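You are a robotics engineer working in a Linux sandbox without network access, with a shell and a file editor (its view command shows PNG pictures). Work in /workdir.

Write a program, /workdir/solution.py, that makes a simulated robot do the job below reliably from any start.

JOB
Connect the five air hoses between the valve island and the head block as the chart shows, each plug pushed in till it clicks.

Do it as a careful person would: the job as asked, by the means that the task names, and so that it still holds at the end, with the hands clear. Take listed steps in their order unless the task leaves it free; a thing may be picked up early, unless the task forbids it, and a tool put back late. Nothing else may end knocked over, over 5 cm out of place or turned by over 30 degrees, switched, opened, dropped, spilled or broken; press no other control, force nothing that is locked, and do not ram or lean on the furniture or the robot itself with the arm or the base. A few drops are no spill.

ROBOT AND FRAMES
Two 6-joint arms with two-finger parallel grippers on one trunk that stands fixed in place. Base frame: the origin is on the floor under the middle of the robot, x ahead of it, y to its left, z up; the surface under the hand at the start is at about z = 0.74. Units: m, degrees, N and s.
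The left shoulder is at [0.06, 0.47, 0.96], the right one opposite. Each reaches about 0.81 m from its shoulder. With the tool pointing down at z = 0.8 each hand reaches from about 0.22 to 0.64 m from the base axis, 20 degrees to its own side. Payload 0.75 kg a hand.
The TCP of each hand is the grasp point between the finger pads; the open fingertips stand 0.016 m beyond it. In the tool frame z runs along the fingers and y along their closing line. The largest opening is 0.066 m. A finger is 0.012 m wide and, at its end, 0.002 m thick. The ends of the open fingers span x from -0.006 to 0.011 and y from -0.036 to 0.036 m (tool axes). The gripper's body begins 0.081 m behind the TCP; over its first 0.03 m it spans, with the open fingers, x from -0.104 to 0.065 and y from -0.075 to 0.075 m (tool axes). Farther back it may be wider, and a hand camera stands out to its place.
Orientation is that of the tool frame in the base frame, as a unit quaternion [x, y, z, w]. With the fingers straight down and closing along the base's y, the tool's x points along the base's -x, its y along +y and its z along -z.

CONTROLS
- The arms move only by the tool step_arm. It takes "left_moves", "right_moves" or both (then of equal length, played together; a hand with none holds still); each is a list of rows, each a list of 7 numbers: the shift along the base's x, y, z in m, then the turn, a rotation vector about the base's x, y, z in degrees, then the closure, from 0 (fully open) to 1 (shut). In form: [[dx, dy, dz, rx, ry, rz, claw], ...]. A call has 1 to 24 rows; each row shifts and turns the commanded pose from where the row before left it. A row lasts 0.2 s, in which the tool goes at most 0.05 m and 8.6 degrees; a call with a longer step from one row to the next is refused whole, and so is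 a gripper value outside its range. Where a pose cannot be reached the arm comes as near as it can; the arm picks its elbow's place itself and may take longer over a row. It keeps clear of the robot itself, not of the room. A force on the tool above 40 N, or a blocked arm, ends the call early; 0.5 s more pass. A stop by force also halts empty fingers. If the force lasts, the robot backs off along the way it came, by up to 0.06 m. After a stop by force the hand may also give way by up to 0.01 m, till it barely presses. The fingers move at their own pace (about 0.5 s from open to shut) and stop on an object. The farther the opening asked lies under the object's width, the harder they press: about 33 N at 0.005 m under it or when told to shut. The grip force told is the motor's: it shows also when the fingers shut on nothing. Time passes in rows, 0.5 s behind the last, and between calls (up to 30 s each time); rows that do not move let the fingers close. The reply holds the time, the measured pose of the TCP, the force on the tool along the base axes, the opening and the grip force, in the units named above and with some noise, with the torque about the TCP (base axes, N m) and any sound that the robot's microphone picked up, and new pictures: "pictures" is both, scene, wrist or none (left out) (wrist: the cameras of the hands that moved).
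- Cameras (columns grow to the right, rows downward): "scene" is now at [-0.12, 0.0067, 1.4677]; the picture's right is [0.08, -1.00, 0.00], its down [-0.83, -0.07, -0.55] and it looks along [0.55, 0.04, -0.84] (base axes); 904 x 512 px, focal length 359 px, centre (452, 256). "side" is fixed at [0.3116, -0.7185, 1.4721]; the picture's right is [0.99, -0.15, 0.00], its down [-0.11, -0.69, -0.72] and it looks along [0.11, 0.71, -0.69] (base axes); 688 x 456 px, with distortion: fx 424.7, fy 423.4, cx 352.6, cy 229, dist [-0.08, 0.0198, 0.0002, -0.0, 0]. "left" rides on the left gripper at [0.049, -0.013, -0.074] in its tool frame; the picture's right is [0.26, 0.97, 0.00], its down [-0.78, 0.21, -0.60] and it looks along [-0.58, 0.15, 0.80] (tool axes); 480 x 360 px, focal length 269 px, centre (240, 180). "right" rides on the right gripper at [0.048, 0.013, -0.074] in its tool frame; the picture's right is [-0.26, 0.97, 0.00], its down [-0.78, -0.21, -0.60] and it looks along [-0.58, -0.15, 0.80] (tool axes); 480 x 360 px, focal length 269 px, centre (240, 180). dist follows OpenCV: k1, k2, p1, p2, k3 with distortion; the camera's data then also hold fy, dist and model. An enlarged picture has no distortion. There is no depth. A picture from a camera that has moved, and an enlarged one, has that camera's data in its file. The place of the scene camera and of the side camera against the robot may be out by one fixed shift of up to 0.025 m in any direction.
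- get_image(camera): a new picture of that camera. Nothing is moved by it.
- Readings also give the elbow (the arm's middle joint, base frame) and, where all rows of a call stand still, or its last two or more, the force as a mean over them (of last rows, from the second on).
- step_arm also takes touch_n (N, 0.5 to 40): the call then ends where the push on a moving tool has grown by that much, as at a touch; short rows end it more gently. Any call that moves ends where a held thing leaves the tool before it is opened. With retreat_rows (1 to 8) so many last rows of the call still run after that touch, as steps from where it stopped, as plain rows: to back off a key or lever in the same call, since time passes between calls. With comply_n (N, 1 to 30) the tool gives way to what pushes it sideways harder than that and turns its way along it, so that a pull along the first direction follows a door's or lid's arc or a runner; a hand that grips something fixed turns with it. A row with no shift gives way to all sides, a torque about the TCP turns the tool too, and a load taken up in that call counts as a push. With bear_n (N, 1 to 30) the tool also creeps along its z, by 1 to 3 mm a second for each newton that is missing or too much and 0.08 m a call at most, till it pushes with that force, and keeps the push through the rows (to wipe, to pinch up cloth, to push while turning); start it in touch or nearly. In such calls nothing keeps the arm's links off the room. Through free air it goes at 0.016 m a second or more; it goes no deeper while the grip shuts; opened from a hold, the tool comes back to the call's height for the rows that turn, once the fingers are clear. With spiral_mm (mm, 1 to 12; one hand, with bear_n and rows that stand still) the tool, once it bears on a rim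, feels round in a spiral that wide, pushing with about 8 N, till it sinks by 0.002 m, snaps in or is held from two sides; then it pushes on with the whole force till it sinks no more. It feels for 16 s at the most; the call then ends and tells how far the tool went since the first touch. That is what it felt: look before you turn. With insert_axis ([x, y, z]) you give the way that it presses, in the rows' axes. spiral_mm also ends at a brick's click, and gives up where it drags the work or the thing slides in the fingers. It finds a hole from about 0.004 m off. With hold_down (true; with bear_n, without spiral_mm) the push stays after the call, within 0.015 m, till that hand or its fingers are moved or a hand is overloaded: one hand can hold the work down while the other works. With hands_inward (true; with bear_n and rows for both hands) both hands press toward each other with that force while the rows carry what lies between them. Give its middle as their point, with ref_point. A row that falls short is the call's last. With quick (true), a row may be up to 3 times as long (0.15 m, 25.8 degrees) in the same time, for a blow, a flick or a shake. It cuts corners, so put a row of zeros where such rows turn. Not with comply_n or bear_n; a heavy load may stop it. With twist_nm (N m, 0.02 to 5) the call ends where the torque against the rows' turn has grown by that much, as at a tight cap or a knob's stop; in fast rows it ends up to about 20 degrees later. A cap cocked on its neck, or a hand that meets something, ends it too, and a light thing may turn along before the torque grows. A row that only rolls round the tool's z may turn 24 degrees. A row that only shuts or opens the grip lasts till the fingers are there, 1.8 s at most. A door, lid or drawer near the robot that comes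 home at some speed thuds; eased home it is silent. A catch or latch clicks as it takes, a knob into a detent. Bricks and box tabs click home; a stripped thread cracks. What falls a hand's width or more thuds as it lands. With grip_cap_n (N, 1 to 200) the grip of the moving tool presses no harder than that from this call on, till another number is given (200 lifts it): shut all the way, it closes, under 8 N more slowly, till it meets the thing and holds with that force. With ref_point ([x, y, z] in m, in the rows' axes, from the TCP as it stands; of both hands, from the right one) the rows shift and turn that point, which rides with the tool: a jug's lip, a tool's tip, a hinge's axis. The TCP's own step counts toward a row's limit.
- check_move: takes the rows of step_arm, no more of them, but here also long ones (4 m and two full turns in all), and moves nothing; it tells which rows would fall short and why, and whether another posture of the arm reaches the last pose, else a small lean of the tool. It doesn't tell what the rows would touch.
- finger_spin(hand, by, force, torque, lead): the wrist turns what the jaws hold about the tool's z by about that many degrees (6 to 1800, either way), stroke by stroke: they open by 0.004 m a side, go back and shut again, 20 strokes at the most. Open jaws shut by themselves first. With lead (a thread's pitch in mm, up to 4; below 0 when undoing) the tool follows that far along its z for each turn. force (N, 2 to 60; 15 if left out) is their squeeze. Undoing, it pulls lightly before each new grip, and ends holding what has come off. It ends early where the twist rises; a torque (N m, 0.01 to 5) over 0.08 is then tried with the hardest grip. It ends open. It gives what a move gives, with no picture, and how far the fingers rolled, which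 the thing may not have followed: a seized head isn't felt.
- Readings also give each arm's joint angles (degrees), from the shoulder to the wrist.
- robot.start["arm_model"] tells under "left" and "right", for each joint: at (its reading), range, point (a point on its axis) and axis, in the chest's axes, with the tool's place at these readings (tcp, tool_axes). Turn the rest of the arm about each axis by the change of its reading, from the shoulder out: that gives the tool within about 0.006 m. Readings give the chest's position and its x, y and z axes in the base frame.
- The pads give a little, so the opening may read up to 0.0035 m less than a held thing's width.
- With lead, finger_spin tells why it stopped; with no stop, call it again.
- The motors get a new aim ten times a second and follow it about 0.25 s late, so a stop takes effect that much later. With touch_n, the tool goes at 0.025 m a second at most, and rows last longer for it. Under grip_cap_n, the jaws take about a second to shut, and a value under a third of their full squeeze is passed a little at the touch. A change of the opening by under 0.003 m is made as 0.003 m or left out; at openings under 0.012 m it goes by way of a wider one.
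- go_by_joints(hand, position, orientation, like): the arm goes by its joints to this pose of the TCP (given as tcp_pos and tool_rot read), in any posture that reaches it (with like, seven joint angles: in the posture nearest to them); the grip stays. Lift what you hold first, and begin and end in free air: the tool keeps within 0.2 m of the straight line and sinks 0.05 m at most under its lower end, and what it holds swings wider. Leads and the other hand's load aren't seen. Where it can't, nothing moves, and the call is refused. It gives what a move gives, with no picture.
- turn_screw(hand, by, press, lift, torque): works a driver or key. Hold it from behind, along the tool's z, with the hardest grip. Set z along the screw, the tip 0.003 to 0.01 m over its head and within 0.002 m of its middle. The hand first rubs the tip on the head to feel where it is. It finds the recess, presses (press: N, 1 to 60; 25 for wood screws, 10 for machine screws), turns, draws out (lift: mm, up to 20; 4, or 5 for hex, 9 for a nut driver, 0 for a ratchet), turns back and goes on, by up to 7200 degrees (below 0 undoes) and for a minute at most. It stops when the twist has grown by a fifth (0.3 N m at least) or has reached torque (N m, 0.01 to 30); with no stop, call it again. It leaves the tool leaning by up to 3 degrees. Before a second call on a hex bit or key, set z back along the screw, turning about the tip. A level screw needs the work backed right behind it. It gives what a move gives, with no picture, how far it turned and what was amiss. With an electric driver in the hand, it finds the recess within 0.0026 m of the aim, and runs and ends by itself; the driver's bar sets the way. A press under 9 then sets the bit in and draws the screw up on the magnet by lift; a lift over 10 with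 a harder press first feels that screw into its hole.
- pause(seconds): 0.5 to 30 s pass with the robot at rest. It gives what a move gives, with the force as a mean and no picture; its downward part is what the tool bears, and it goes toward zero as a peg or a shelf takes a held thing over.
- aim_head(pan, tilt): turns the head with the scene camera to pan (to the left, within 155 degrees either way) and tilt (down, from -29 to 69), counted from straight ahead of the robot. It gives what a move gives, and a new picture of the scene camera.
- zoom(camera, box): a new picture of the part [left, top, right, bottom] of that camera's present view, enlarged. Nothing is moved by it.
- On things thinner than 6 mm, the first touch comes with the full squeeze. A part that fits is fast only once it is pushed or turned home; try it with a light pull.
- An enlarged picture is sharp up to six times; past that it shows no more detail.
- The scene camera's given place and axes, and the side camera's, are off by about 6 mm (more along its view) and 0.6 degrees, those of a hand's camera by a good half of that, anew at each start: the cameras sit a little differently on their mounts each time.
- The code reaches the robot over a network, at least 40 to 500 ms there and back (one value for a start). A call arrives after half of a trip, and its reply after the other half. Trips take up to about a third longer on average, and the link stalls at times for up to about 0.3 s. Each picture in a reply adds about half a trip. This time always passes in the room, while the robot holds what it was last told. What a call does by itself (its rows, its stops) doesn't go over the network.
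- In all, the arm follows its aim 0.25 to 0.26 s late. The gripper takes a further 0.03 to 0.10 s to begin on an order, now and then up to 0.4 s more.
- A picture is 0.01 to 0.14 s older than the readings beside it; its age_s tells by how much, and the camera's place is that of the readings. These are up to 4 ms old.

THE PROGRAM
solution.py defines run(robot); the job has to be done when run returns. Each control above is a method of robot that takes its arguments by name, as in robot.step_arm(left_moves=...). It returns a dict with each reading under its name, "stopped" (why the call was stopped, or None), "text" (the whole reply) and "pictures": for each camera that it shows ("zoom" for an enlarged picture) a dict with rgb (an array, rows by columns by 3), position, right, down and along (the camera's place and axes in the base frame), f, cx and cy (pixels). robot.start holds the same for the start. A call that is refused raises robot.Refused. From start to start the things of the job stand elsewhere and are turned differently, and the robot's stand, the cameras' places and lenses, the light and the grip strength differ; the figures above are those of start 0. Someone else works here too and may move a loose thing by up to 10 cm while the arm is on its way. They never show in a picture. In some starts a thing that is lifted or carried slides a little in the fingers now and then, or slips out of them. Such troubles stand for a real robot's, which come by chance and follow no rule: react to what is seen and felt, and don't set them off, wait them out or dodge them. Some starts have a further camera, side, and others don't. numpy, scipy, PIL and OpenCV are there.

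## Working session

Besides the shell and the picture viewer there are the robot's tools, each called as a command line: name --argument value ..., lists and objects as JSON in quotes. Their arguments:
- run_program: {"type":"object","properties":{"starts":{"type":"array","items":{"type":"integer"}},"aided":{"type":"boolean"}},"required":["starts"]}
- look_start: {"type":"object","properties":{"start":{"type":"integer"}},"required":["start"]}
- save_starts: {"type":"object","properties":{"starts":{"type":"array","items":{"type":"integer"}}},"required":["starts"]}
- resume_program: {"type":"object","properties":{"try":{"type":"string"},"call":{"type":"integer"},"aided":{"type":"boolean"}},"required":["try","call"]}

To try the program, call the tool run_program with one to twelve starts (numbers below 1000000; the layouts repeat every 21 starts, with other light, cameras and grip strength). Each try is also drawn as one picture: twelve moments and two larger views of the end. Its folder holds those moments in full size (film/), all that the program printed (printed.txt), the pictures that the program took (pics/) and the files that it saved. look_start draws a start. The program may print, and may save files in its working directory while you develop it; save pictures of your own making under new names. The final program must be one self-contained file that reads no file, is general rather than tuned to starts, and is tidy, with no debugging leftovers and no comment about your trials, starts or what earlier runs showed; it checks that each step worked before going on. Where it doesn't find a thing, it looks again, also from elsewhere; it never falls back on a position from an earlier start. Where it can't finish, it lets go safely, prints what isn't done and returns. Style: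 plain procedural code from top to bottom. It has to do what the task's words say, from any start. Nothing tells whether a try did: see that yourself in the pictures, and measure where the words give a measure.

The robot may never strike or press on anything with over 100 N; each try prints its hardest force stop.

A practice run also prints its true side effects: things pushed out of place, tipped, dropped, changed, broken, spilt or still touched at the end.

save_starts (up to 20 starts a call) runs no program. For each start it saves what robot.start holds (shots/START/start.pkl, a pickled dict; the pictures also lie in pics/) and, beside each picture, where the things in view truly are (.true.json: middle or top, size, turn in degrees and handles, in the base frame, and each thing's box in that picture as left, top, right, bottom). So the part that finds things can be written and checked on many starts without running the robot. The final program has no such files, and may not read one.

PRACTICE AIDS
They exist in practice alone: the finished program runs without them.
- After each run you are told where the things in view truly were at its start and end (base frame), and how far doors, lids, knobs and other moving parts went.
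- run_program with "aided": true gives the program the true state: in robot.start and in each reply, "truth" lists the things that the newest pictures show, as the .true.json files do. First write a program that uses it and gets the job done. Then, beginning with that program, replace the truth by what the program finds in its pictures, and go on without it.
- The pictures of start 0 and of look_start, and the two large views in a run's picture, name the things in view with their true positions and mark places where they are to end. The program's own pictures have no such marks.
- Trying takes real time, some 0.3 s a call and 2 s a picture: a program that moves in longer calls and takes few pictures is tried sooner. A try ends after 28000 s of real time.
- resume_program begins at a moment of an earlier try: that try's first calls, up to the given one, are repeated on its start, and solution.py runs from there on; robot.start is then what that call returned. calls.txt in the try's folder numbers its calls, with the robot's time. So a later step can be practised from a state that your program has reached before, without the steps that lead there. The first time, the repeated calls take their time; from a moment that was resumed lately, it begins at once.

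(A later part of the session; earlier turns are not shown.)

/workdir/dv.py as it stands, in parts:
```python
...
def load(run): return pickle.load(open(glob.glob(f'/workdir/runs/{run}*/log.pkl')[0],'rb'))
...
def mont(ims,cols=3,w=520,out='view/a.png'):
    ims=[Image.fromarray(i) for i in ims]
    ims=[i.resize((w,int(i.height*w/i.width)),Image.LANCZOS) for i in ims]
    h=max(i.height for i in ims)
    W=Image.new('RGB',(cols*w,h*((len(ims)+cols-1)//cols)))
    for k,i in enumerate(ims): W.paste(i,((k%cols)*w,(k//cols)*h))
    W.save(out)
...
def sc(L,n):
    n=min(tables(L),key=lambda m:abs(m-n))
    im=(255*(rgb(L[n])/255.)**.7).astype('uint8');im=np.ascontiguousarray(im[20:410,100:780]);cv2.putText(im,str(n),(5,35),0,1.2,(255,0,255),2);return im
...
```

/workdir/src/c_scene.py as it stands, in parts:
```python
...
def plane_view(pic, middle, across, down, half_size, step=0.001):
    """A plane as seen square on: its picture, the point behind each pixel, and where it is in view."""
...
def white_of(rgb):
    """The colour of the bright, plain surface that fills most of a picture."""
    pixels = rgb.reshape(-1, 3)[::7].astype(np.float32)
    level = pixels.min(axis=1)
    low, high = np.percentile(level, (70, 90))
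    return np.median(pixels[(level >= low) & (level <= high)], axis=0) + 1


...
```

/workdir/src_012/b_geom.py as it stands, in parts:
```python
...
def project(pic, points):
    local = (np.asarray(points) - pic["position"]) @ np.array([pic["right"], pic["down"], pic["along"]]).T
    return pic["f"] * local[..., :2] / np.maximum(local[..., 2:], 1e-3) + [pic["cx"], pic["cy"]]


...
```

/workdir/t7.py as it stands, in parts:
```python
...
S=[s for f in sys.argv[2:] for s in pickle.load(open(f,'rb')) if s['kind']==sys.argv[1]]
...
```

```bash
cd /workdir && cat src/g_site.py src/h_pick.py
```

```text
# ---------------------------------------------------------------- surveying the work

def scene_look(robot, site, low, high):
    """An enlarged scene picture of this part of the room."""
    pic = robot.zoom(camera="scene", box=box_round(site["view"], corners(low, high)))["pictures"]["zoom"]
    return {**pic, "position": pic["position"] + site["scene_shift"]}


def survey_scene(robot, site):
    """Find both rows of ports and read the chart; the chart's plan, or None."""
    for pan, tilt in ((0, 50), (0, 42), (8, 46), (-8, 46)):
        site["view"] = robot.aim_head(pan=pan, tilt=tilt)["pictures"]["scene"]
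        pic = scene_look(robot, site, (0.48, -0.34, TABLE), (0.62, 0.34, TABLE + 0.08))
        middle = np.array([0.55, 0.0, TABLE + PORT_HEIGHT])
        rows = {block: find_port_row(pic, colour, middle, X, (0.36, 0.08)) for block, colour in RING_COLOURS.items()}
        if min(score for _, score in rows.values()) < FAINTEST_RING:
            continue
        site["rows"] = {block: row for block, (row, _) in rows.items()}
        labels = {block: port_labels(pic, row, block == "valve") for block, row in site["rows"].items()}
        middle = np.mean(list(site["rows"].values()), axis=(0, 1))
        plan = read_chart(scene_look(robot, site, middle + (0.08, -0.29, -0.04), middle + (0.21, 0.29, 0.27)), labels)
        if plan:
            site["view"] = robot.aim_head(pan=0, tilt=55)["pictures"]["scene"]
            return plan
    return None


def row_in_space(pic, row):
    """The middle and the frame of a row of ports, from the lines of sight to them and their pitch."""
    rays = sight(pic, row)
    across = np.eye(3) - rays[:, :, None] * rays[:, None, :]
    system = np.concatenate([across, np.arange(2, -3, -1)[:, None, None] * across], axis=2).reshape(-1, 6)
    middle, step = np.linalg.svd(system)[2][-1].reshape(2, 3)
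    scale = PORT_PITCH / np.linalg.norm(step) * np.sign(middle @ rays[2])
    return pic["position"] + scale * middle, frame_along(np.cross(scale * step, Z), scale * step)


def find_face(robot, arm, colour, middle, frame):
    """Where the middle of a row of ports is for this arm, and how the face's frame appears by its readings."""
    for back, tilt in ((0.10, 30), (0.10, 24), (0.08, 30), (0.13, 30)):
        travel(robot, arm, middle + frame @ (-back, 0, 0.125), frame @ hand_rotation(-0.15 * arm["sign"], tilt * DEGREE))
        pic = hand_look(robot, arm, middle + corners((0, -0.14, -0.06), (0, 0.14, 0.06)))
        row, clear = find_port_row(pic, colour, middle, -Z, (0.16, 0.08))
        if clear < FAINTEST_RING:
            continue
        place, seen, share = fit_rings(pic, colour, *row_in_space(pic, row), PORT_PITCH * np.arange(-2, 3), 5 * DEGREE)
        DEBUG("say", "face", arm["side"], round(clear, 2), round(share, 2), place, np.degrees(turn_vector(frame @ seen.T)))
        if share > 0.3:
            return arm["p"] + frame @ seen.T @ (place - arm["p"]), seen
    return None


def as_seen(arm, port):
    """Where the hand camera, by the arm's readings, will see a port."""
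    return arm["p"] + port["seen"] @ port["frame"].T @ (port["place"] - arm["p"])


def measure_port(arm, pic, port, reach, doubt):
    """Correct a port's place and seen frame by its ring in a hand picture; False if the ring isn't clear."""
    expected = as_seen(arm, port)
    ring, clear = find_ring(pic, port["colour"], expected, port["seen"], reach)
    ring, seen, share = fit_rings(pic, port["colour"], ring, port["seen"], [0.0], doubt)
    DEBUG("say", " ring", round(clear, 2), round(share, 2), (ring - expected) * 1000, np.degrees(turn_vector(port["frame"] @ seen.T)))
    if share < 0.5:
        return False
    port["seen"] = seen
    port["place"] = arm["p"] + port["frame"] @ seen.T @ (ring - arm["p"])
    return True


def survey_block(robot, arm, site, block):
    """Measure each port of a block from the pose in which the hand will bring its plug.

    A port's frame is its true one; seen is that frame as it appears by the arm's readings, which are askew.
    """
    row = site["rows"][block]
    frame = frame_along(np.cross(row[0] - row[-1], Z), Y)
    face = find_face(robot, arm, RING_COLOURS[block], row.mean(axis=0), frame)
    if face is None:
        return None
    place, seen = face[0] + 2 * PORT_PITCH * frame[:, 1], face[1]
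    ports = []
    for index in range(5):
        port = {"place": place, "frame": frame, "seen": seen, "colour": RING_COLOURS[block], "connected": False, "tries": 0}
        for back in (0.06, 0.052, 0.07):
            move(robot, arm, place + frame @ (-back, 0, 0.015), seen @ hand_rotation(tilt=GRASP_TILT))
            pic = hand_look(robot, arm, as_seen(arm, port) + corners((0, -0.028, -0.028), (0, 0.028, 0.028)))
            if measure_port(arm, pic, port, 0.019, 3 * DEGREE):
                break
        else:
            return None
        ports.append(port)
        place, seen = port["place"] - PORT_PITCH * frame[:, 1], port["seen"]
    middle = np.mean([port["place"] for port in ports], axis=0)
    arm["table"] = middle[2] - PORT_HEIGHT
    box = np.array([[0.0, -FACE_HALF_WIDTH, -0.1], [0.1, FACE_HALF_WIDTH, BLOCK_TOPS[block]]])
    return {"ports": ports, "middle": middle, "frame": frame, "box": box}


def block_clearance(site, points):
    return min(clearance((points - block["middle"]) @ block["frame"], block["box"]) for block in site["blocks"].values())


def hose_arc(site, colour, block):
    """The way that a connected hose takes from its port at this block to the middle of its bow."""
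    ports = site["hoses"][colour]
    start = ports[block]["place"] - 0.024 * ports[block]["frame"][:, 0]
    across = np.mean([port["place"] for port in ports.values()], axis=0) - ports[block]["place"]
    depth = np.sqrt(max(2 * (HOSE_LENGTH / np.pi) ** 2 - across @ across, 0.005))
    angles = np.linspace(0, np.pi / 2, 25)[:, None]
    points = start + (1 - np.cos(angles)) * across - depth * np.sin(angles) * ports[block]["frame"][:, 0]
    return points - (PORT_HEIGHT - 0.003) * np.sin(angles) ** 4 * Z


def free_blocks(site, colour):
    return [block for block, port in site["hoses"][colour].items() if not port["connected"]]


def look_at_table(robot, site):
    """The loose ends that the scene camera sees."""
    site["table_pic"] = scene_look(robot, site, (0.19, -0.48, TABLE), (0.58, 0.45, TABLE))
    return [end for colour in COLOURS if free_blocks(site, colour)
            for end in sort_out(site, colour, find_plugs(site["table_pic"], colour, TABLE_MIDDLE, TABLE_HALF_SIZE, 0.09))]


def sort_out(site, colour, plugs):
    """Of some finds, the one or two that can be the loose ends of this hose, each with the block that it goes to."""
    plugs = [{**plug, "colour": colour} for plug in plugs if block_clearance(site, plug["centre"][None]) > 0
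             and all(distance(plug["centre"], place) > 0.02 for other, place in site["false_finds"] if other == colour)]
    ports, free = site["hoses"][colour], free_blocks(site, colour)
    if len(free) == 1:
        anchor = next(port["place"] for port in ports.values() if port["connected"])
        return [{**plug, "block": free[0]} for plug in plugs if distance(plug["centre"], anchor) < HOSE_REACH][:1]
    sets = [[plug] for plug in plugs]
    sets += [pair for pair in itertools.combinations(plugs, 2) if distance(pair[0]["centre"], pair[1]["centre"]) < HOSE_REACH]
    best = sorted(max(sets, key=lambda ends: sum(plug["score"] - 0.4 for plug in ends), default=[]), key=lambda plug: -plug["centre"][1])
    if len(best) == 1:
        return [{**best[0], "block": min(free, key=lambda block: distance(site["blocks"][block]["middle"], best[0]["centre"]))}]
    return [{**plug, "block": block} for plug, block in zip(best, ("valve", "head"))]


def search_by_hand(robot, arms, site):
    """Look for a loose end with the hand cameras, first under the base plate's edge, which the scene camera can't see."""
    for x, y, tilt in ((0.28, 0.2, -22), (0.28, 0.36, -22), (0.28, 0.06, -22), (0.42, 0.33, -10), (0.42, 0.12, -10)):
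        for block, arm in arms.items():
            wanted = [colour for colour in COLOURS if block in free_blocks(site, colour)]
            if not wanted:
                continue
            station = np.array([x, y * arm["sign"], TABLE + 0.17])
            set_grip(robot, arm, WIDE_OPEN)
            travel(robot, arm, station, hand_rotation(tilt=tilt * DEGREE))
            pic, middle = hand_look(robot, arm), np.r_[station[:2], arm["table"] + PLUG_REST]
            ends = [end for colour in wanted for end in sort_out(site, colour, find_plugs(pic, colour, middle, (0.14, 0.2), 0.04))]
            park(robot, arm)
            if ends:
                return ends
    return []


def free_spot(site, colour, near):
    """A place on the table near this one that is clear of the blocks, the base plate and the other hoses."""
    clutter, points = other_hoses(site["table_pic"], colour, TABLE_MIDDLE, X, Y, TABLE_HALF_SIZE, 0.002)
    valve, head = (site["blocks"][block]["middle"] for block in RING_COLOURS)
    allowed = (points[..., 0] > 0.30) & (points[..., 0] < min(valve[0], head[0]) - 0.08)
    allowed &= (points[..., 1] < valve[1] + 0.14) & (points[..., 1] > head[1] - 0.18)
    cost = 1.5 * cv2.GaussianBlur(clutter, (0, 0), 6) + np.linalg.norm(points[..., :2] - near[:2], axis=-1) + ~allowed
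    return points[np.unravel_index(cost.argmin(), cost.shape)]


# ---------------------------------------------------------------- picking a plug up

def gripper_hull():
    """Points on the outside of the gripper as it stands open round a plug, in the tool's frame."""
    levels = np.array([(0.016, -0.001, 0.009, 0.015), (-0.008, -0.008, 0.015, 0.022), (-0.027, -0.014, 0.025, 0.033),
                       (-0.045, -0.020, 0.035, 0.045), (-0.081, -0.035, 0.035, 0.075), (-0.11, -0.035, 0.035, 0.075)])
    body = [(x, y, z) for z, front, rear, half in levels for x in (front, rear) for y in np.linspace(-half, half, 5)]
    return np.vstack([body, corners((0.05, -0.025, -0.09), (0.07, 0.025, -0.062)), corners((-0.104, -0.03, -0.11), (-0.07, 0.03, -0.081))])


def grasp_pose(plug, grasp, back=0.0):
    """The TCP's pose for a grasp (twist, tilt, lean) with the fingertips just on the table, or so far back from it."""
    relative = hand_rotation(*grasp)
    tips = corners((-0.0048, -0.0095, 0), (0.0048, 0.0095, 0))
    beyond = (PLUG_REST + (tips @ relative[2]).min()) / -relative[2, 2]
    pinch = np.array([FINGER_MIDDLE, 0.0, 0.016 - beyond + back])
    R = plug["frame"] @ relative
    return plug["centre"] - 0.001 * plug["frame"][:, 0] - R @ pinch, R


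def grasp_room(site, plug, grasp):
    """How much room the gripper has to spare at a grasp, from the blocks and the robot's base plate."""
    p, R = grasp_pose(plug, grasp)
    hull = p + gripper_hull() @ R.T
    return min(block_clearance(site, hull) - 0.004, clearance(hull, BASE_PLATE) - 0.010)


def fit_for_port(grasp):
    twist, tilt, lean = grasp
    return abs(twist) < np.pi / 2 and tilt == GRASP_TILT and abs(lean) < 13 * DEGREE


def choose_grasp(arm, site, plug):
    """The plainest grasp that the arm can reach and that has room."""
    twists = np.radians([0, 10, -10, 20, -20, 180, 168, -168])
    leans = np.radians([0, 6, -6, 12, -12, 18, -18, 24, -24, 32, -32])
    options = []
    for grasp in itertools.product(twists, (GRASP_TILT, 10 * DEGREE, 0.0), leans):
        twist, tilt, lean = grasp
        cost = abs(np.sin(twist)) / 0.15 + abs(lean) / 0.15 + 2 * (np.cos(twist) < 0)
        cost += 0 if fit_for_port(grasp) else 4 + 2 * tilt
        options.append((cost - 1000 * min(grasp_room(site, plug, grasp), 0), grasp))
    for _, grasp in sorted(options):
        p, R = grasp_pose(plug, grasp)
        if abs(bearing(-R[:, 0])) < 150 * DEGREE and within_reach(arm, p, R):
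            return grasp
    return None


def fit_lying_plug(pic, plug, across, deep):
    turns = plug["frame"].T * np.array([[3], [3], [5]]) * DEGREE
    centre, frame, score = fit_outline(pic, plug_outline, plug["centre"], plug["frame"],
                                       view_shifts(pic, plug["centre"], across, deep), turns, across)
    DEBUG("say", " lying", round(score, 2), centre, (centre - plug["centre"]) * 1000, np.degrees(turn_vector(frame @ level_frame(bearing(frame[:, 0])).T)))
    return {"centre": centre, "frame": frame, "score": score} if score > 0.6 else None


def spot_plug(robot, arm, colour, plug, reach):
    """The plug of this colour that the hand camera sees nearest to where one is expected, or None."""
    pic = hand_look(robot, arm)
    finds = find_plugs(pic, colour, plug["centre"], (reach + 0.05, reach + 0.05))
    finds = [find for find in finds if distance(find["centre"], plug["centre"]) < reach]
    if not finds:
        return None
    find = max(finds, key=lambda find: find["score"] - 3 * distance(find["centre"], plug["centre"]))
    return fit_lying_plug(pic, find, 0.0015, 0.008)


def close_in(robot, arm, site, colour, plug):
    """Bring the open fingers down round a plug, looking again on the way; the plug and the grasp, or None."""
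    set_grip(robot, arm, PLUG_OPEN)
    for _ in range(3):
        grasp = choose_grasp(arm, site, plug)
        DEBUG("say", "grasp", arm["side"], colour, plug["centre"], round(np.degrees(bearing(plug["frame"][:, 0]))), grasp and np.degrees(grasp), grasp and grasp_room(site, plug, grasp))
        if grasp is None:
            return None
        expected, room = plug, grasp_room(site, plug, grasp)
        travel(robot, arm, *grasp_pose(plug, grasp, 0.10))
        plug = spot_plug(robot, arm, colour, plug, 0.12)
        if plug is None:
            site["false_finds"].append((colour, expected["centre"]))
            return None
        if distance(plug["centre"], expected["centre"]) > 0.04 or plug["frame"][:, 0] @ expected["frame"][:, 0] < 0.95:
            continue
        move(robot, arm, *grasp_pose(plug, grasp, 0.045))
        plug = spot_plug(robot, arm, colour, plug, 0.02)
        if plug is None:
            return None
        if grasp_room(site, plug, grasp) < min(room, 0) - 0.005 and choose_grasp(arm, site, plug) != grasp:
            continue
        move(robot, arm, *grasp_pose(plug, grasp, 0.018), pace=0.01)
        plug = fit_lying_plug(hand_look(robot, arm, plug["centre"] + corners([-0.02] * 3, [0.02] * 3)), plug, 0.0025, 0.003)
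        if plug is None:
            return None
        move(robot, arm, *grasp_pose(plug, grasp, 0.007), pace=0.005)
        move(robot, arm, *grasp_pose(plug, grasp, -0.0005), pace=0.004, free=False)
        arm["table"] = plug["centre"][2] - PLUG_REST
        return plug, grasp
    return None


def fit_held_plug(arm, pic, held, slip):
    """The held plug's middle and frame in the tool's frame, or None; it may have slid by slip and turned."""
    R = arm["R"]
    centre, frame, score = fit_outline(pic, plug_outline, arm["p"] + R @ held["centre"], R @ held["frame"],
                                       R.T * np.array([[slip], [0.0005], [slip]]),
                                       R.T * np.array([[1.5], [3000 * slip], [1.5]]) * DEGREE, slip)
    held = {"centre": (centre - arm["p"]) @ R, "frame": frame_along(frame[:, 0] @ R, Y)}
    DEBUG("say", " held", round(score, 2), held["centre"] * 1000, np.degrees([held_tilt(held), held["frame"][1, 0]]), arm["width"])
    return held if score > 0.6 else None


def held_tilt(held):
    return np.arcsin(held["frame"][2, 0])


def well_held(arm, held):
    """Whether the plug alone is between the fingers, deep enough and at an angle fit for its port."""
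    along = (FINGER_MIDDLE - held["centre"][0]) / held["frame"][0, 0]
    depth = held["centre"][2] + along * held["frame"][2, 0]
    return arm["width"] < 0.0140 and 13 * DEGREE < held_tilt(held) < 36 * DEGREE and -0.009 < along < 0.003 and depth < 0.0145


def pick_up(robot, arm, site, colour, plug):
    """Take a plug and lift it; how it is held if that is fit for its port, else it is laid down in the open."""
    found = close_in(robot, arm, site, colour, plug)
    if found is None:
        return None
    plug, grasp = found
    set_grip(robot, arm, 0.0)
    frame = hand_rotation(0, *grasp[1:]).T
    held = {"centre": (plug["centre"] - arm["p"]) @ arm["R"] * (1, 0, 1), "frame": frame_along(frame[:, 0] * np.sign(np.cos(grasp[0])), Y)}
    DEBUG("say", " closed", arm["width"], held["centre"] * 1000)
    move(robot, arm, arm["p"] + 0.05 * Z, arm["R"], pace=0.015)
    if holds_plug(arm) and fit_for_port(grasp):
        measured = fit_held_plug(arm, hand_look(robot, arm, held_corners(arm, held)), held, 0.002)
        if measured and well_held(arm, measured):
            return measured
    lay_down(robot, arm, site, colour, held)
    return None


def held_corners(arm, held):
    box = corners((-0.024, -0.012, -0.011), (0.024, 0.012, 0.011))
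    return arm["p"] + (held["centre"] + box @ held["frame"].T) @ arm["R"].T


def lay_down(robot, arm, site, colour, held):
    """Lay whatever plug is in the hand level on a free spot, pointing outward, and let go."""
    if holds_plug(arm):
        flip = np.sign(-held["frame"][0, 0])
        tilt = np.clip(flip * held_tilt(held), 0, 35 * DEGREE)
        yaw = flip * arm["sign"] * 80 * DEGREE
        above = free_spot(site, colour, arm["p"]) * (1, 1, 0) + (arm["table"] + 0.05) * Z
        DEBUG("say", " lay down", above)
        if abs(yaw - bearing(-arm["R"][:, 0])) > 150 * DEGREE:
            travel(robot, arm, above + 0.08 * Z, hand_rotation(0, tilt))
        travel(robot, arm, above, hand_rotation(yaw, tilt))
        lowest = max(0.017, (hand_rotation(0, tilt) @ -held["centre"])[2] + PLUG_RADIUS)
        move(robot, arm, above - (0.048 - lowest) * Z, hand_rotation(yaw, tilt), pace=0.008, free=False)
    set_grip(robot, arm, PLUG_OPEN)
```

```bash
cd /workdir && cat src/i_insert.py src/j_run.py build.py devtail.py dv.py t7.py t8.py mkset.py tr.py
```

```text
# ---------------------------------------------------------------- pushing a plug home

def tip_offset(port, held):
    """From the TCP to the plug's tip, when the plug is square to its port."""
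    return port["frame"] @ (held["centre"] @ held["frame"] + PLUG_TIP * X)


def port_pose(port, held, gap, offset=np.zeros(3)):
    """The TCP's pose with the plug square to its port and its tip so far before it."""
    return port["place"] + port["frame"] @ (offset - gap * X) - tip_offset(port, held), port["seen"] @ held["frame"].T


def tip_in_port(arm, port, held):
    """The place of the plug's tip in its port's frame."""
    tip = arm["R"] @ (held["centre"] + PLUG_TIP * held["frame"][:, 0])
    return (arm["p"] + tip - as_seen(arm, port)) @ port["seen"]


def measure_at_port(robot, arm, port, held, slip):
    """Measure the held plug and its port's ring in one picture; how the plug is held, or None."""
    ring = as_seen(arm, port)
    pic = hand_look(robot, arm, np.vstack([held_corners(arm, held), ring + corners((0, -0.014, -0.014), (0, 0.014, 0.014))]))
    measure_port(arm, pic, port, 0.008, 0.3 * DEGREE)
    return fit_held_plug(arm, pic, held, slip)


def line_up(robot, arm, port, held):
    """Bring the plug square and close before its port; how it is held, or None if that is no longer fit."""
    slip = 0.002
    for _ in range(4):
        if tip_in_port(arm, port, held)[0] > -0.035:
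            move(robot, arm, *port_pose(port, held, 0.042), pace=0.015)
        for gap in (0.028, 0.016):
            move(robot, arm, *port_pose(port, held, gap), pace=0.005)
            measured = measure_at_port(robot, arm, port, held, slip) if holds_plug(arm) else None
            if measured is None or not well_held(arm, measured):
                return None
            held, slip = measured, 0.001
        askew = np.linalg.norm(turn_vector(port_pose(port, held, 0)[1] @ arm["R"].T))
        DEBUG("say", " lined", tip_in_port(arm, port, held) * 1000, np.degrees(askew))
        if np.linalg.norm(tip_in_port(arm, port, held)[1:]) < 0.003 and askew < 3 * DEGREE:
            return held
    return None


def press(robot, arm, port, held, offset, lead, force):
    """Push the plug along its port's axis with about this force, through the joints' springiness; True at the click."""
    q = inverse(arm, *port_pose(port, held, -tip_in_port(arm, port, held)[0] - 0.001 * np.sign(force), offset), arm["q"])
    for slant in np.arange(0, 0.8, 0.05):
        push = force * port["frame"] @ (X - slant * arm["sign"] * Y)
        torques = forward(arm, q)[2].T @ np.r_[push, np.cross(tip_offset(port, held), push)]
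        aim = q + lead + torques / STIFFNESS
        if distance(forward(arm, aim)[0], arm["p"]) < LONGEST_LEAD:
            break
    reply = drive(robot, arm, [(arm["aim"] + aim) / 2, aim])
    DEBUG("press", force, tip_in_port(arm, port, held) * 1000, reply)
    return "snap" in reply["text"] or "click" in reply["text"]


def push_home(robot, arm, port, held, offset):
    """Lead the lined-up plug into its port and push harder and harder; True if it clicked."""
    for gap in (0.011, 0.007, 0.004, 0.0015, -0.001, -0.004):
        move(robot, arm, *port_pose(port, held, gap, offset), pace=0.003, free=gap > 0.001)
        DEBUG("say", " step", tip_in_port(arm, port, held) * 1000)
    lead = arm["sag"] + arm["slack"]
    for force in (2, 4, 7, 10, 13, 16, 19, 22, 25, 28):
        if press(robot, arm, port, held, offset, lead, force):
            press(robot, arm, port, held, offset, arm["sag"], 0)
            return True
        if not holds_plug(arm) or force >= 7 and tip_in_port(arm, port, held)[0] < 0.003:
            break
    press(robot, arm, port, held, offset, arm["sag"], 0)
    return False


def plug_in(robot, arm, site, colour, port, held):
    """Carry the held plug to its port, push it home and let go; False if it had to be laid down again."""
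    travel(robot, arm, *port_pose(port, held, 0.05))
    for offset in 0.0012 * np.array([0 * Z, 0 * Z, Z, -Z, Y, -Y]):
        lined_up = line_up(robot, arm, port, held) if holds_plug(arm) else None
        if lined_up is None:
            break
        held = lined_up
        if push_home(robot, arm, port, held, offset):
            set_grip(robot, arm, PLUG_OPEN)
            move(robot, arm, arm["p"] - 0.04 * arm["R"][:, 2], arm["R"], pace=0.012)
            return True
        move(robot, arm, *port_pose(port, held, 0.015, offset), pace=0.005, free=False)
    move(robot, arm, *port_pose(port, held, 0.05), pace=0.015)
    lay_down(robot, arm, site, colour, held)
    return False


# ---------------------------------------------------------------- the job

def end_cost(site, end, ends):
    """How bad it is to connect this end next. Above all its hose shall not come to lie over a loose plug."""
    port, arc = site["hoses"][end["colour"]][end["block"]], hose_arc(site, end["colour"], end["block"])
    cost = 2.0 * port["tries"] + len(free_blocks(site, end["colour"])) - 6 * end["centre"][0]
    for other in ends:
        if other["colour"] != end["colour"]:
            gap = np.linalg.norm(arc[:, :2] - other["centre"][:2], axis=1).min()
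            cost += 10 * np.clip((0.055 - gap) / 0.03, 0, 1)
        elif other is not end:
            cost += 5 * max(distance(port["place"], other["centre"]) - 0.35, 0)
    crowd, _ = other_hoses(site["table_pic"], end["colour"], end["centre"], *end["frame"].T[:2], (0.012, 0.018), 0.001)
    return cost + 3 * min(crowd.mean() / 0.1, 1)


def connect_hoses(robot, arms, site):
    for _ in range(40):
        if not any(free_blocks(site, colour) for colour in COLOURS):
            return
        ends = look_at_table(robot, site) or search_by_hand(robot, arms, site)
        DEBUG("say", "ends", *["%s/%s %.3f,%.3f s%.2f c%.1f |" % (end["colour"], end["block"][0], *end["centre"][:2], end["score"], end_cost(site, end, ends)) for end in ends])
        if not ends:
            site["false_finds"] = []
            continue
        end = min(ends, key=lambda end: end_cost(site, end, ends))
        arm, port = arms[end["block"]], site["hoses"][end["colour"]][end["block"]]
        held = pick_up(robot, arm, site, end["colour"], end)
        port["connected"] = bool(held) and plug_in(robot, arm, site, end["colour"], port, held)
        port["tries"] += 1
        DEBUG("done" if port["connected"] else "say", end["colour"], end["block"], port["tries"])
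        park(robot, arm)


def run(robot):
    arms = {"valve": make_arm(robot.start, "left"), "head": make_arm(robot.start, "right")}
    site = {"scene_shift": np.zeros(3), "false_finds": [], "blocks": {}}
    for arm in arms.values():
        calibrate_camera(robot, arm)
        park(robot, arm)

    plan = survey_scene(robot, site)
    DEBUG("say", plan)
    if plan is None:
        print("Not done: the chart and the ports could not be read; no hose is connected.")
        return
    for block, arm in arms.items():
        site["blocks"][block] = survey_block(robot, arm, site, block)
        park(robot, arm)
        if site["blocks"][block] is None:
            print(f"Not done: the ports of the {block} block could not be measured; no hose is connected.")
            return
    site["scene_shift"] = np.mean([site["blocks"][block]["middle"] - row.mean(axis=0) for block, row in site["rows"].items()], axis=0) * (1, 1, 0)
    site["hoses"] = {colour: {block: site["blocks"][block]["ports"][index] for block, index in plan[colour].items()} for colour in COLOURS}
    DEBUG("site", site=site)

    connect_hoses(robot, arms, site)
    DEBUG("say", "final", len(look_at_table(robot, site)))
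    undone = [f"the {colour} hose at the {block} block" for colour in COLOURS for block in free_blocks(site, colour)]
    print("Not connected: " + ", ".join(undone) + "." if undone else "All five hoses are connected.")
import sys,glob,re
src=''.join(open(f).read() for f in sorted(glob.glob('/workdir/src/*.py')))
if sys.argv[1]=='final':
    out=''.join(l for l in src.splitlines(True) if not l.strip().startswith('DEBUG('))
else:
    opt=dict(MAX_ENDS=99,MAX_T=1800,LOUD=0);opt.update(a.split('=') for a in sys.argv[2:])
    out=src+open('/workdir/devtail.py').read()+''.join(f'{k} = {v}\n' for k,v in opt.items())
open('/workdir/solution.py','w').write(out)
compile(out,'solution.py','exec')


# ================= development harness
import pickle, time, traceback
np.set_printoptions(precision=3, suppress=True, linewidth=220)
LOG, EVENTS, STATE = [], [], {"t": 0, "done": 0}
OUT = open("trace.txt", "w")
class Quit(Exception): pass
def note(*a, loud=False):
    line = "%4d %6.1f " % (len(LOG) - 1, STATE["t"]) + " ".join(str(x) for x in a)
    OUT.write(line + "\n"); OUT.flush()
    if loud: print(line)
def held_truth(reply):
    return ""
def DEBUG(kind, *a, **k):
    if kind == "say": note(*a, loud=a[0] in ("STOP",) and LOUD)
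    elif kind == "press":
        r = a[2]; note("  press", a[0], a[1], r["left_wrist_force"] if r["left_gripper_width"] < .02 else r["right_wrist_force"], [l for l in r["text"].split("\n") if l.startswith("heard")] or "")
    elif kind == "done":
        STATE["done"] += 1; note("DONE", *a)
        if STATE["done"] >= MAX_ENDS: raise Quit()
    elif kind == "fit":
        pic = k.pop("pic"); place, frame = k["start"]; st = k["step"]
        place, frame = place + st[:3], turn(st[3:]) @ frame
        o = k.pop("outline"); e, w = o((pic["position"] - place) @ frame)
        EVENTS.append(dict(k, kind="fit", name=o.__name__, n=len(LOG) - 1, cam={x: v for x, v in pic.items() if x != "rgb"}, edges=place + e @ frame.T, end=(place, frame)))
    elif kind == "rings":
        pic = k.pop("pic"); place, frame = k["start"]; st = k["step"]
        place, frame = place + st[:3], turn(st[3:6]) @ frame
        c = [round_x(0., r, np.linspace(0, 2 * np.pi, 25)) + o * Y for r in RING_RADII for o in k["offsets"]]
        e = np.concatenate([np.stack([x[:-1], x[1:]], 1)[::2] for x in c])
        EVENTS.append(dict(k, kind="fit", name="rings", n=len(LOG) - 1, cam={x: v for x, v in pic.items() if x != "rgb"}, edges=place + e @ frame.T, end=(place, frame)))
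    elif kind == "site": EVENTS.append(dict(site=pickle.loads(pickle.dumps({**k["site"], "table_pic": None})), kind=kind, n=len(LOG) - 1))
    else: EVENTS.append(dict(k, kind=kind, n=len(LOG) - 1))
class Proxy:
    def __init__(s, robot): s.robot = robot; s.start = robot.start; s.Refused = robot.Refused; s.keep("start", {}, robot.start)
    def keep(s, name, kw, r):
        d = {k: v for k, v in r.items() if k != "pictures"}
        d["pics"] = {c: {**p, "rgb": None, "jpg": cv2.imencode(".png", p["rgb"], [cv2.IMWRITE_PNG_COMPRESSION, 1])[1]} for c, p in r.get("pictures", {}).items()}
        d["n"] = len(LOG); d["call"] = (name, kw); LOG.append(d); STATE["t"] = r.get("t", STATE["t"])
        if "truth" in r and name in ("zoom", "get_image") and kw.get("camera") != "scene":
            T = [t for t in r["truth"] if t["name"].endswith("plug") and t["centre"][2] > 0.765]
            if T: note("   truth", *["%s %s yaw %s tilt %s" % (t["name"][:-5], t["centre"], t["yaw"], t["tilt"]) for t in T][:3])
        H = [l for l in r.get("text", "").split("\n") if l.startswith("heard") and l != "heard: snap"]
        if H: note("HEARD", *H)
        if STATE["t"] > MAX_T: raise Quit()
    def __getattr__(s, name):
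        def f(**kw):
            r = getattr(s.robot, name)(**kw); s.keep(name, kw, r); return r
        return f
job = run
def run(robot):
    t0 = time.time()
    try: job(Proxy(robot))
    except Quit: print("quit")
    except Exception: note(traceback.format_exc(), loud=True)
    finally:
        print("ends", STATE["done"], "t", STATE["t"], "real", round(time.time() - t0), "cpu", round(time.process_time()))
        pickle.dump((LOG, EVENTS), open("log.pkl", "wb"))
import pickle,glob,cv2,numpy as np,os,sys
from PIL import Image
for f in sorted(glob.glob('/workdir/src/*.py')): exec(open(f).read())
def DEBUG(*a,**k): pass
np.set_printoptions(precision=3,suppress=True,linewidth=200)
for f in ('view/a.png','view/b.png'):
    if os.path.exists(f): os.remove(f)
def load(run): return pickle.load(open(glob.glob(f'/workdir/runs/{run}*/log.pkl')[0],'rb'))
def rgb(e): return cv2.imdecode(list(e['pics'].values())[0]['jpg'],cv2.IMREAD_UNCHANGED)
def fpic(L,ev): return {**ev['cam'],'rgb':rgb(L[ev['n']])}
def drawn(L,E,n,gam=.65,k=2):
    im=rgb(L[n]);im=(255*(im/255.)**gam).astype('uint8')
    if im.shape[1]>500:k=1
    im=cv2.resize(im,None,fx=k,fy=k,interpolation=cv2.INTER_CUBIC)
    for ev in E:
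        if ev['kind']=='fit' and ev['n']==n:
            for e in project(ev['cam'],ev['edges'])*k-.5:
                cv2.line(im,tuple((e[0]*16).astype(int)),tuple((e[1]*16).astype(int)),(0,255,255),1,cv2.LINE_AA,4)
    cv2.putText(im,str(n),(5,35),0,1.2,(255,0,255),2)
    return im
def mont(ims,cols=3,w=520,out='view/a.png'):
    ims=[Image.fromarray(i) for i in ims]
    ims=[i.resize((w,int(i.height*w/i.width)),Image.LANCZOS) for i in ims]
    h=max(i.height for i in ims)
    W=Image.new('RGB',(cols*w,h*((len(ims)+cols-1)//cols)))
    for k,i in enumerate(ims): W.paste(i,((k%cols)*w,(k//cols)*h))
    W.save(out)
def calls(L,E,lo,hi,side):
    for e in L[lo:hi+1]:
        n=e['n'];kw=e['call'][1]
        if side+'_moves' not in kw: print(n,e['call'][0],kw.get('camera','')); continue
        mv=[ev for ev in E if ev['kind']=='move' and ev['n']==n]
        print(n,len(kw[side+'_moves']),'rows',np.array(e[side+'_tcp_pos']),np.round(e[side+'_joint angles']).astype(int),e[side+'_wrist_force'],'STOP' if e['stopped'] else '',*(('goal',mv[0]['p'],'sag',np.degrees(mv[0]['sag']).round(1)) if mv else ()))
def tables(L): return [e['n'] for e in L if e['call'][0]=='zoom' and e['call'][1]['camera']=='scene'][2:]
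def sc(L,n):
    n=min(tables(L),key=lambda m:abs(m-n))
    im=(255*(rgb(L[n])/255.)**.7).astype('uint8');im=np.ascontiguousarray(im[20:410,100:780]);cv2.putText(im,str(n),(5,35),0,1.2,(255,0,255),2);return im
def hands(L,E,lo,hi): return [drawn(L,E,n) for n in range(lo,min(hi+1,len(L))) if L[n]['pics'] and L[n]['call'][1].get('camera')!='scene']
if __name__=='__main__':
    ims=[]
    for a in sys.argv[1:]:
        if '_' in a: L,E=load(a)
        elif '-' in a:
            lo,hi=map(int,a.split('-'));ims+=[drawn(L,E,n) for n in range(lo,min(hi+1,len(L))) if L[n]['pics']]
        else: ims.append(drawn(L,E,int(a)))
    c=2 if len(ims)<=4 else 3 if len(ims)<=9 else 4
    mont(ims,c,1560//c if c>2 else 700)
from dv import *
from multiprocessing import Pool
S=[s for f in sys.argv[2:] for s in pickle.load(open(f,'rb')) if s['kind']==sys.argv[1]]
def solids_of(s):
    v,h=s['blocks']['valve'],s['blocks']['head']
    half=abs(v['middle'][1]-h['middle'][1])/2+FACE_HALF_WIDTH
    out=[dict(middle=(v['middle']+h['middle'])/2,frame=v['frame'],box=np.array([[-.002,-half,-.1],[.1,half,.065]]))]
    out+=[dict(middle=np.array(t['centre']),frame=np.eye(3),box=np.array([[-.025,-.01,-.01],[.01,.01,.01]])) for t in s['T'] if t['centre'][2]>.775 and t['centre'][0]>.515]
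    return out+[dict(middle=np.zeros(3),frame=np.eye(3),box=BASE_PLATE)]
def one(s):
    pic={**s['pic'],'rgb':cv2.imdecode(s['pic']['jpg'],-1)}
    T=[t for t in s['T'] if t['centre'][2]<.77]
    if s['kind']=='scene': mid,half=TABLE_MIDDLE,TABLE_HALF_SIZE
    else:
        ray=pic['along']+pic['down']*(-.35);mid=pic['position']+ray*(.747-pic['position'][2])/ray[2];half=(.1,.1)
    plan=hose_map(pic,mid,half,solids_of(s));R=[]
    tol=.015 if s['kind']=='scene' else .03
    for c in COLOURS:
        F=find_plugs(plan,c);used=set()
        for t in T:
            if t['name']!=c+' plug': continue
            p=np.array(t['centre']);px=project(pic,p)
            m=[i for i,f in enumerate(F) if distance(f['centre'][:2],p[:2])<tol]
            used|=set(m[:1])
            if s['kind']=='hand' and (distance(p,mid)>.04 or px[1]<20): continue
            if m:
                f=F[m[0]];a=(np.degrees(bearing(f['frame'][:,0]))-t['yaw'])%180-90
                R.append(('hit',f['score'],s['run'],s['n'],c,p,a,f))
            else: R.append(('miss',0,s['run'],s['n'],c,p,0,None))
        R+=[('false',f['score'],s['run'],s['n'],c,f['centre'],0,f) for i,f in enumerate(F) if i not in used]
    return R
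if __name__=='__main__':
    R=[r for x in Pool(2).map(one,S) for r in x]
    pickle.dump(R,open('t7.pkl','wb'))
    for k in ('hit','miss','false'):
        Q=sorted([r for r in R if r[0]==k],key=lambda r:r[1]*(1 if k=='hit' else -1));print(k,len(Q),np.percentile([r[1] for r in Q] or [0],(1,5,25,50,75,95)))
        seen=set();out=[]
        for r in Q:
            key=(r[2],r[4],tuple(np.round(r[5][:2]*50)))
            if key not in seen: seen.add(key);out.append('%s:%d %s (%.2f,%.2f) %.2f'%(r[2][-2:],r[3],r[4],*r[5][:2],r[1]))
        print('  ',len(out),' | '.join(out[:22]))
    print('angle',np.percentile([abs(r[6]) for r in R if r[0]=='hit'],(50,90,99,100)))
import sys
sel=sys.argv[3:];sys.argv=sys.argv[:3]
from t7 import *
ims=[]
for a in sel:
    r,n,c,x,y=a.split(':');s=[s for s in S if s['run'].endswith(r) and s['n']==int(n)][0]
    pic={**s['pic'],'rgb':cv2.imdecode(s['pic']['jpg'],-1)};mid=np.array([float(x),float(y),.747])
    plan=hose_map(pic,mid,(.06,.06),solids_of(s));im=plane_view(pic,mid,X,Y,(.06,.06))[0]/white_of(pic['rgb'])
    im=(np.clip(im*.8,0,1)*255).astype('uint8');m=np.repeat((plan[c]*255).astype('uint8')[...,None],3,2)
    im=cv2.resize(np.hstack([im,m]),None,fx=2,fy=2,interpolation=cv2.INTER_CUBIC);cv2.putText(im,a,(3,14),0,.5,(255,0,255),1);ims.append(im)
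mont(ims,3,484)
# data set of scene and hand pictures with the true loose plugs
from dv import *
S=[]
for run in sys.argv[2:]:
    L,E=load(run); site=[ev for ev in E if ev['kind']=='site'][0]['site']
    wild={side:min([ev['n'] for ev in E if ev['kind']=='move' and ev['side']==side and abs(ev['sag']).max()>1.5]+[9999]) for side in ('left','right')}
    blocks={b:{k:v for k,v in B.items() if k!='ports'} for b,B in site['blocks'].items()}
    last=None
    for e in L:
        cam=e['call'][1].get('camera')
        if e['n']<39 or 'truth' not in e or not e['pics']: continue
        T=[t for t in e['truth'] if t['name'].endswith('plug')]
        pic=dict(list(e['pics'].values())[0])
        if cam=='scene' and e['n']<min(wild.values()):
            key=sorted((t['name'],tuple(np.round(t['centre'],2))) for t in T)
            if key==last: continue
            last=key
            pic['position']=pic['position']+site['scene_shift']
            S.append(dict(run=run,n=e['n'],kind='scene',pic=pic,T=T,blocks=blocks))
        elif e['call'][0]=='get_image' and e['n']<wild[cam]:
            S.append(dict(run=run,n=e['n'],kind='hand',pic=pic,T=T,blocks=blocks))
pickle.dump(S,open(sys.argv[1],'wb'));print(len(S),sum(s['kind']=='scene' for s in S),S[0]['T'][0])
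import sys,re,glob
# compact view of a trace: one line per attempt
for run in sys.argv[1:]:
    print('==',run)
    cur=''
    for l in open(glob.glob(f'/workdir/runs/{run}*/trace.txt')[0]):
        w=l.split()
        if len(w)<3: continue
        k=w[2]
        if k=='ends':
            if cur: print(cur)
            cur='%s t%d e%d'%(w[0],float(w[1]),l.count('|'))
        elif k=='grasp':
            m=re.findall(r'-?[\d.]+',l.split(w[4],1)[1])
            cur+=' g(%s %.2f,%.2f y%s %s)'%(w[4][:3]+w[3][0].upper(),float(m[0]),float(m[1]),m[3],'/'.join(x.rstrip('.') for x in m[4:7]))
        elif k=='lying': cur+=' l%s'%w[3].lstrip('0')
        elif k=='closed': cur+=' w%.1f'%(float(w[3])*1000)
        elif k=='held':
            m=[float(x) for x in re.findall(r'-?\d+\.?\d*',l.split('held')[1])]
            cur+=' h(%.1f %.0f,%.0f t%.0f)'%(m[0],m[1],m[3],m[4])
        elif k=='lay': cur+=' LAY'
        elif k=='lined': cur+=' lined'
        elif k=='press' and 'snap' in l: cur+=' snap%s'%w[3]
        elif k=='press' and w[3]=='0' and 'snap' not in cur[-8:]: cur+=' miss'
        elif k=='DONE': cur+=' DONE'
        elif k in('STOP','HEARD'): cur+=' <%s>'%' '.join(w[2:9])[:45]
        elif k.isupper(): cur+=' '+k
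    print(cur)
```

```bash
cd /workdir && export OMP_NUM_THREADS=1 && python3 -c "
from dv import *
ims=[]
for r in range(42,50):
    L,E=load('013_start%d'%r);ims.append(sc(L,0))
mont(ims,2,780)
"
```

```text
(no output)
```

View /workdir/view/a.png

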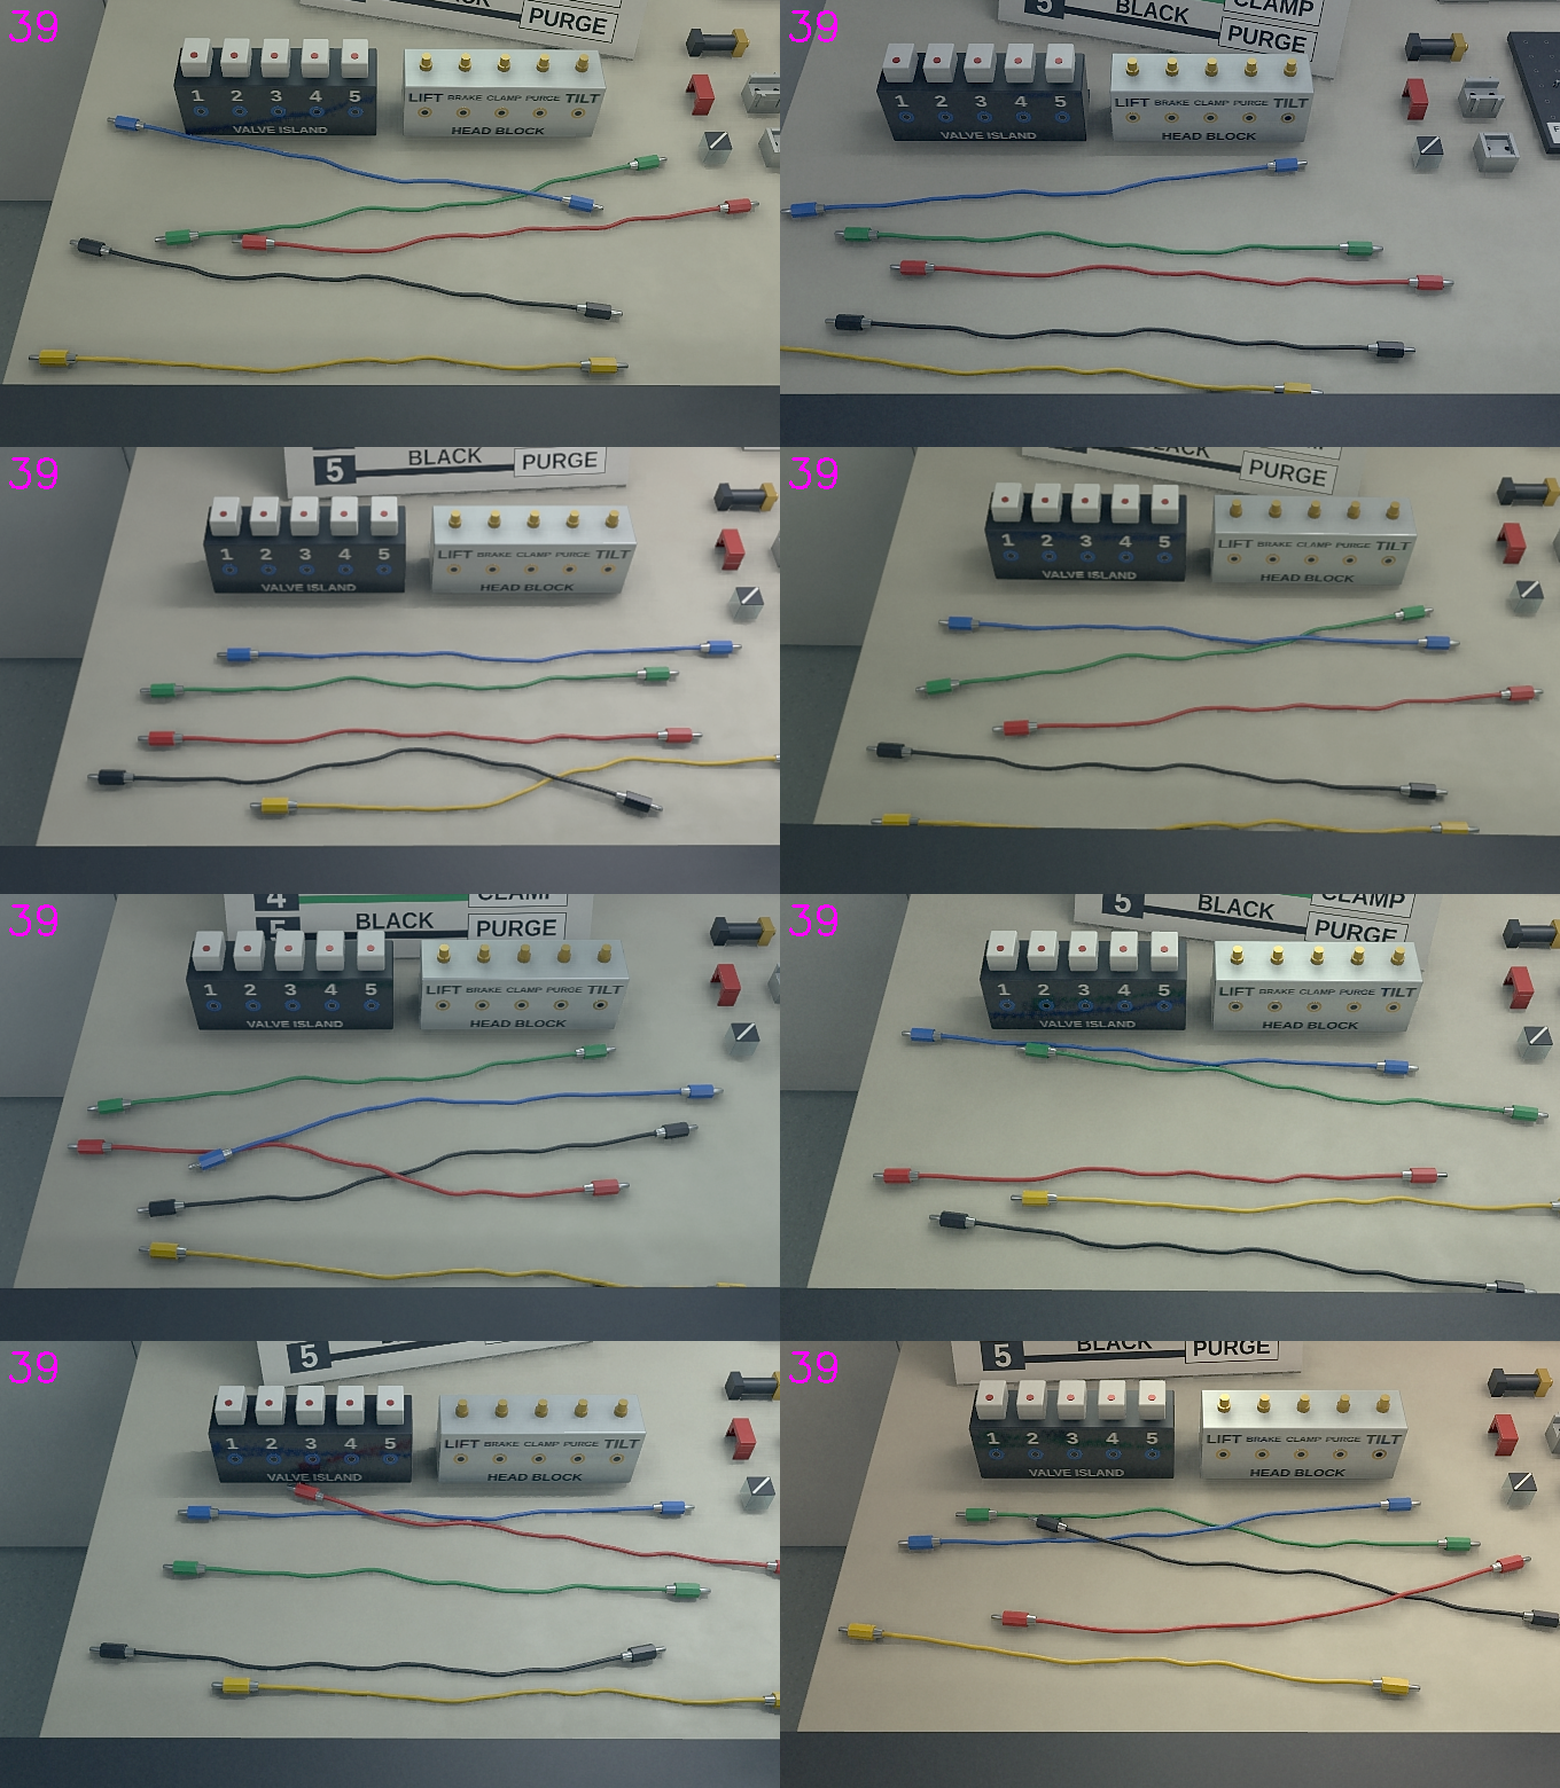

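```bash
cd /workdir && export OMP_NUM_THREADS=1 && cat > t9.py <<'EOF'
import sys
sys.argv=[sys.argv[0],sys.argv[1],'set13.pkl']
from t7 import *
rng=np.random.default_rng(1)
ims=[];seen=set()
order=rng.permutation(len(S))
for i in order:
    s=S[i]
    pic={**s['pic'],'rgb':cv2.imdecode(s['pic']['jpg'],-1)}
    for t in s['T']:
        if t['name']!='black plug' or t['centre'][2]>.77: continue
        key=(s['run'],tuple(np.round(np.array(t['centre'][:2])*30)))
        px=project(pic,np.array(t['centre']))
        if key in seen or not (20<px[0]<pic['rgb'].shape[1]-20 and 20<px[1]<pic['rgb'].shape[0]-20): continue
        seen.add(key)
        mid=np.array([*t['centre'][:2],.747])
        im=plane_view(pic,mid,X,Y,(.035,.045))[0]/white_of(pic['rgb'])
        g=im.max(-1)
        c=cv2.applyColorMap((np.clip(g,0,1)*10).astype('uint8')*25,cv2.COLORMAP_TURBO)[...,::-1]
        im=cv2.resize(np.hstack([(np.clip(im*.8,0,1)*255).astype('uint8'),c]),None,fx=2,fy=2,interpolation=cv2.INTER_NEAREST)
        cv2.putText(im,'%s:%d'%(s['run'][-2:],s['n']),(3,14),0,.5,(255,0,255),1);ims.append(im)
    if len(ims)>=24: break
bar=cv2.applyColorMap(np.repeat(np.repeat(np.arange(11,dtype='uint8')[None]*25,26,1),182,0),cv2.COLORMAP_TURBO)[...,::-1]
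mont(ims[:24]+[np.ascontiguousarray(bar)],5,284)
EOF
python3 t9.py scene
```

```text
(no output)
```

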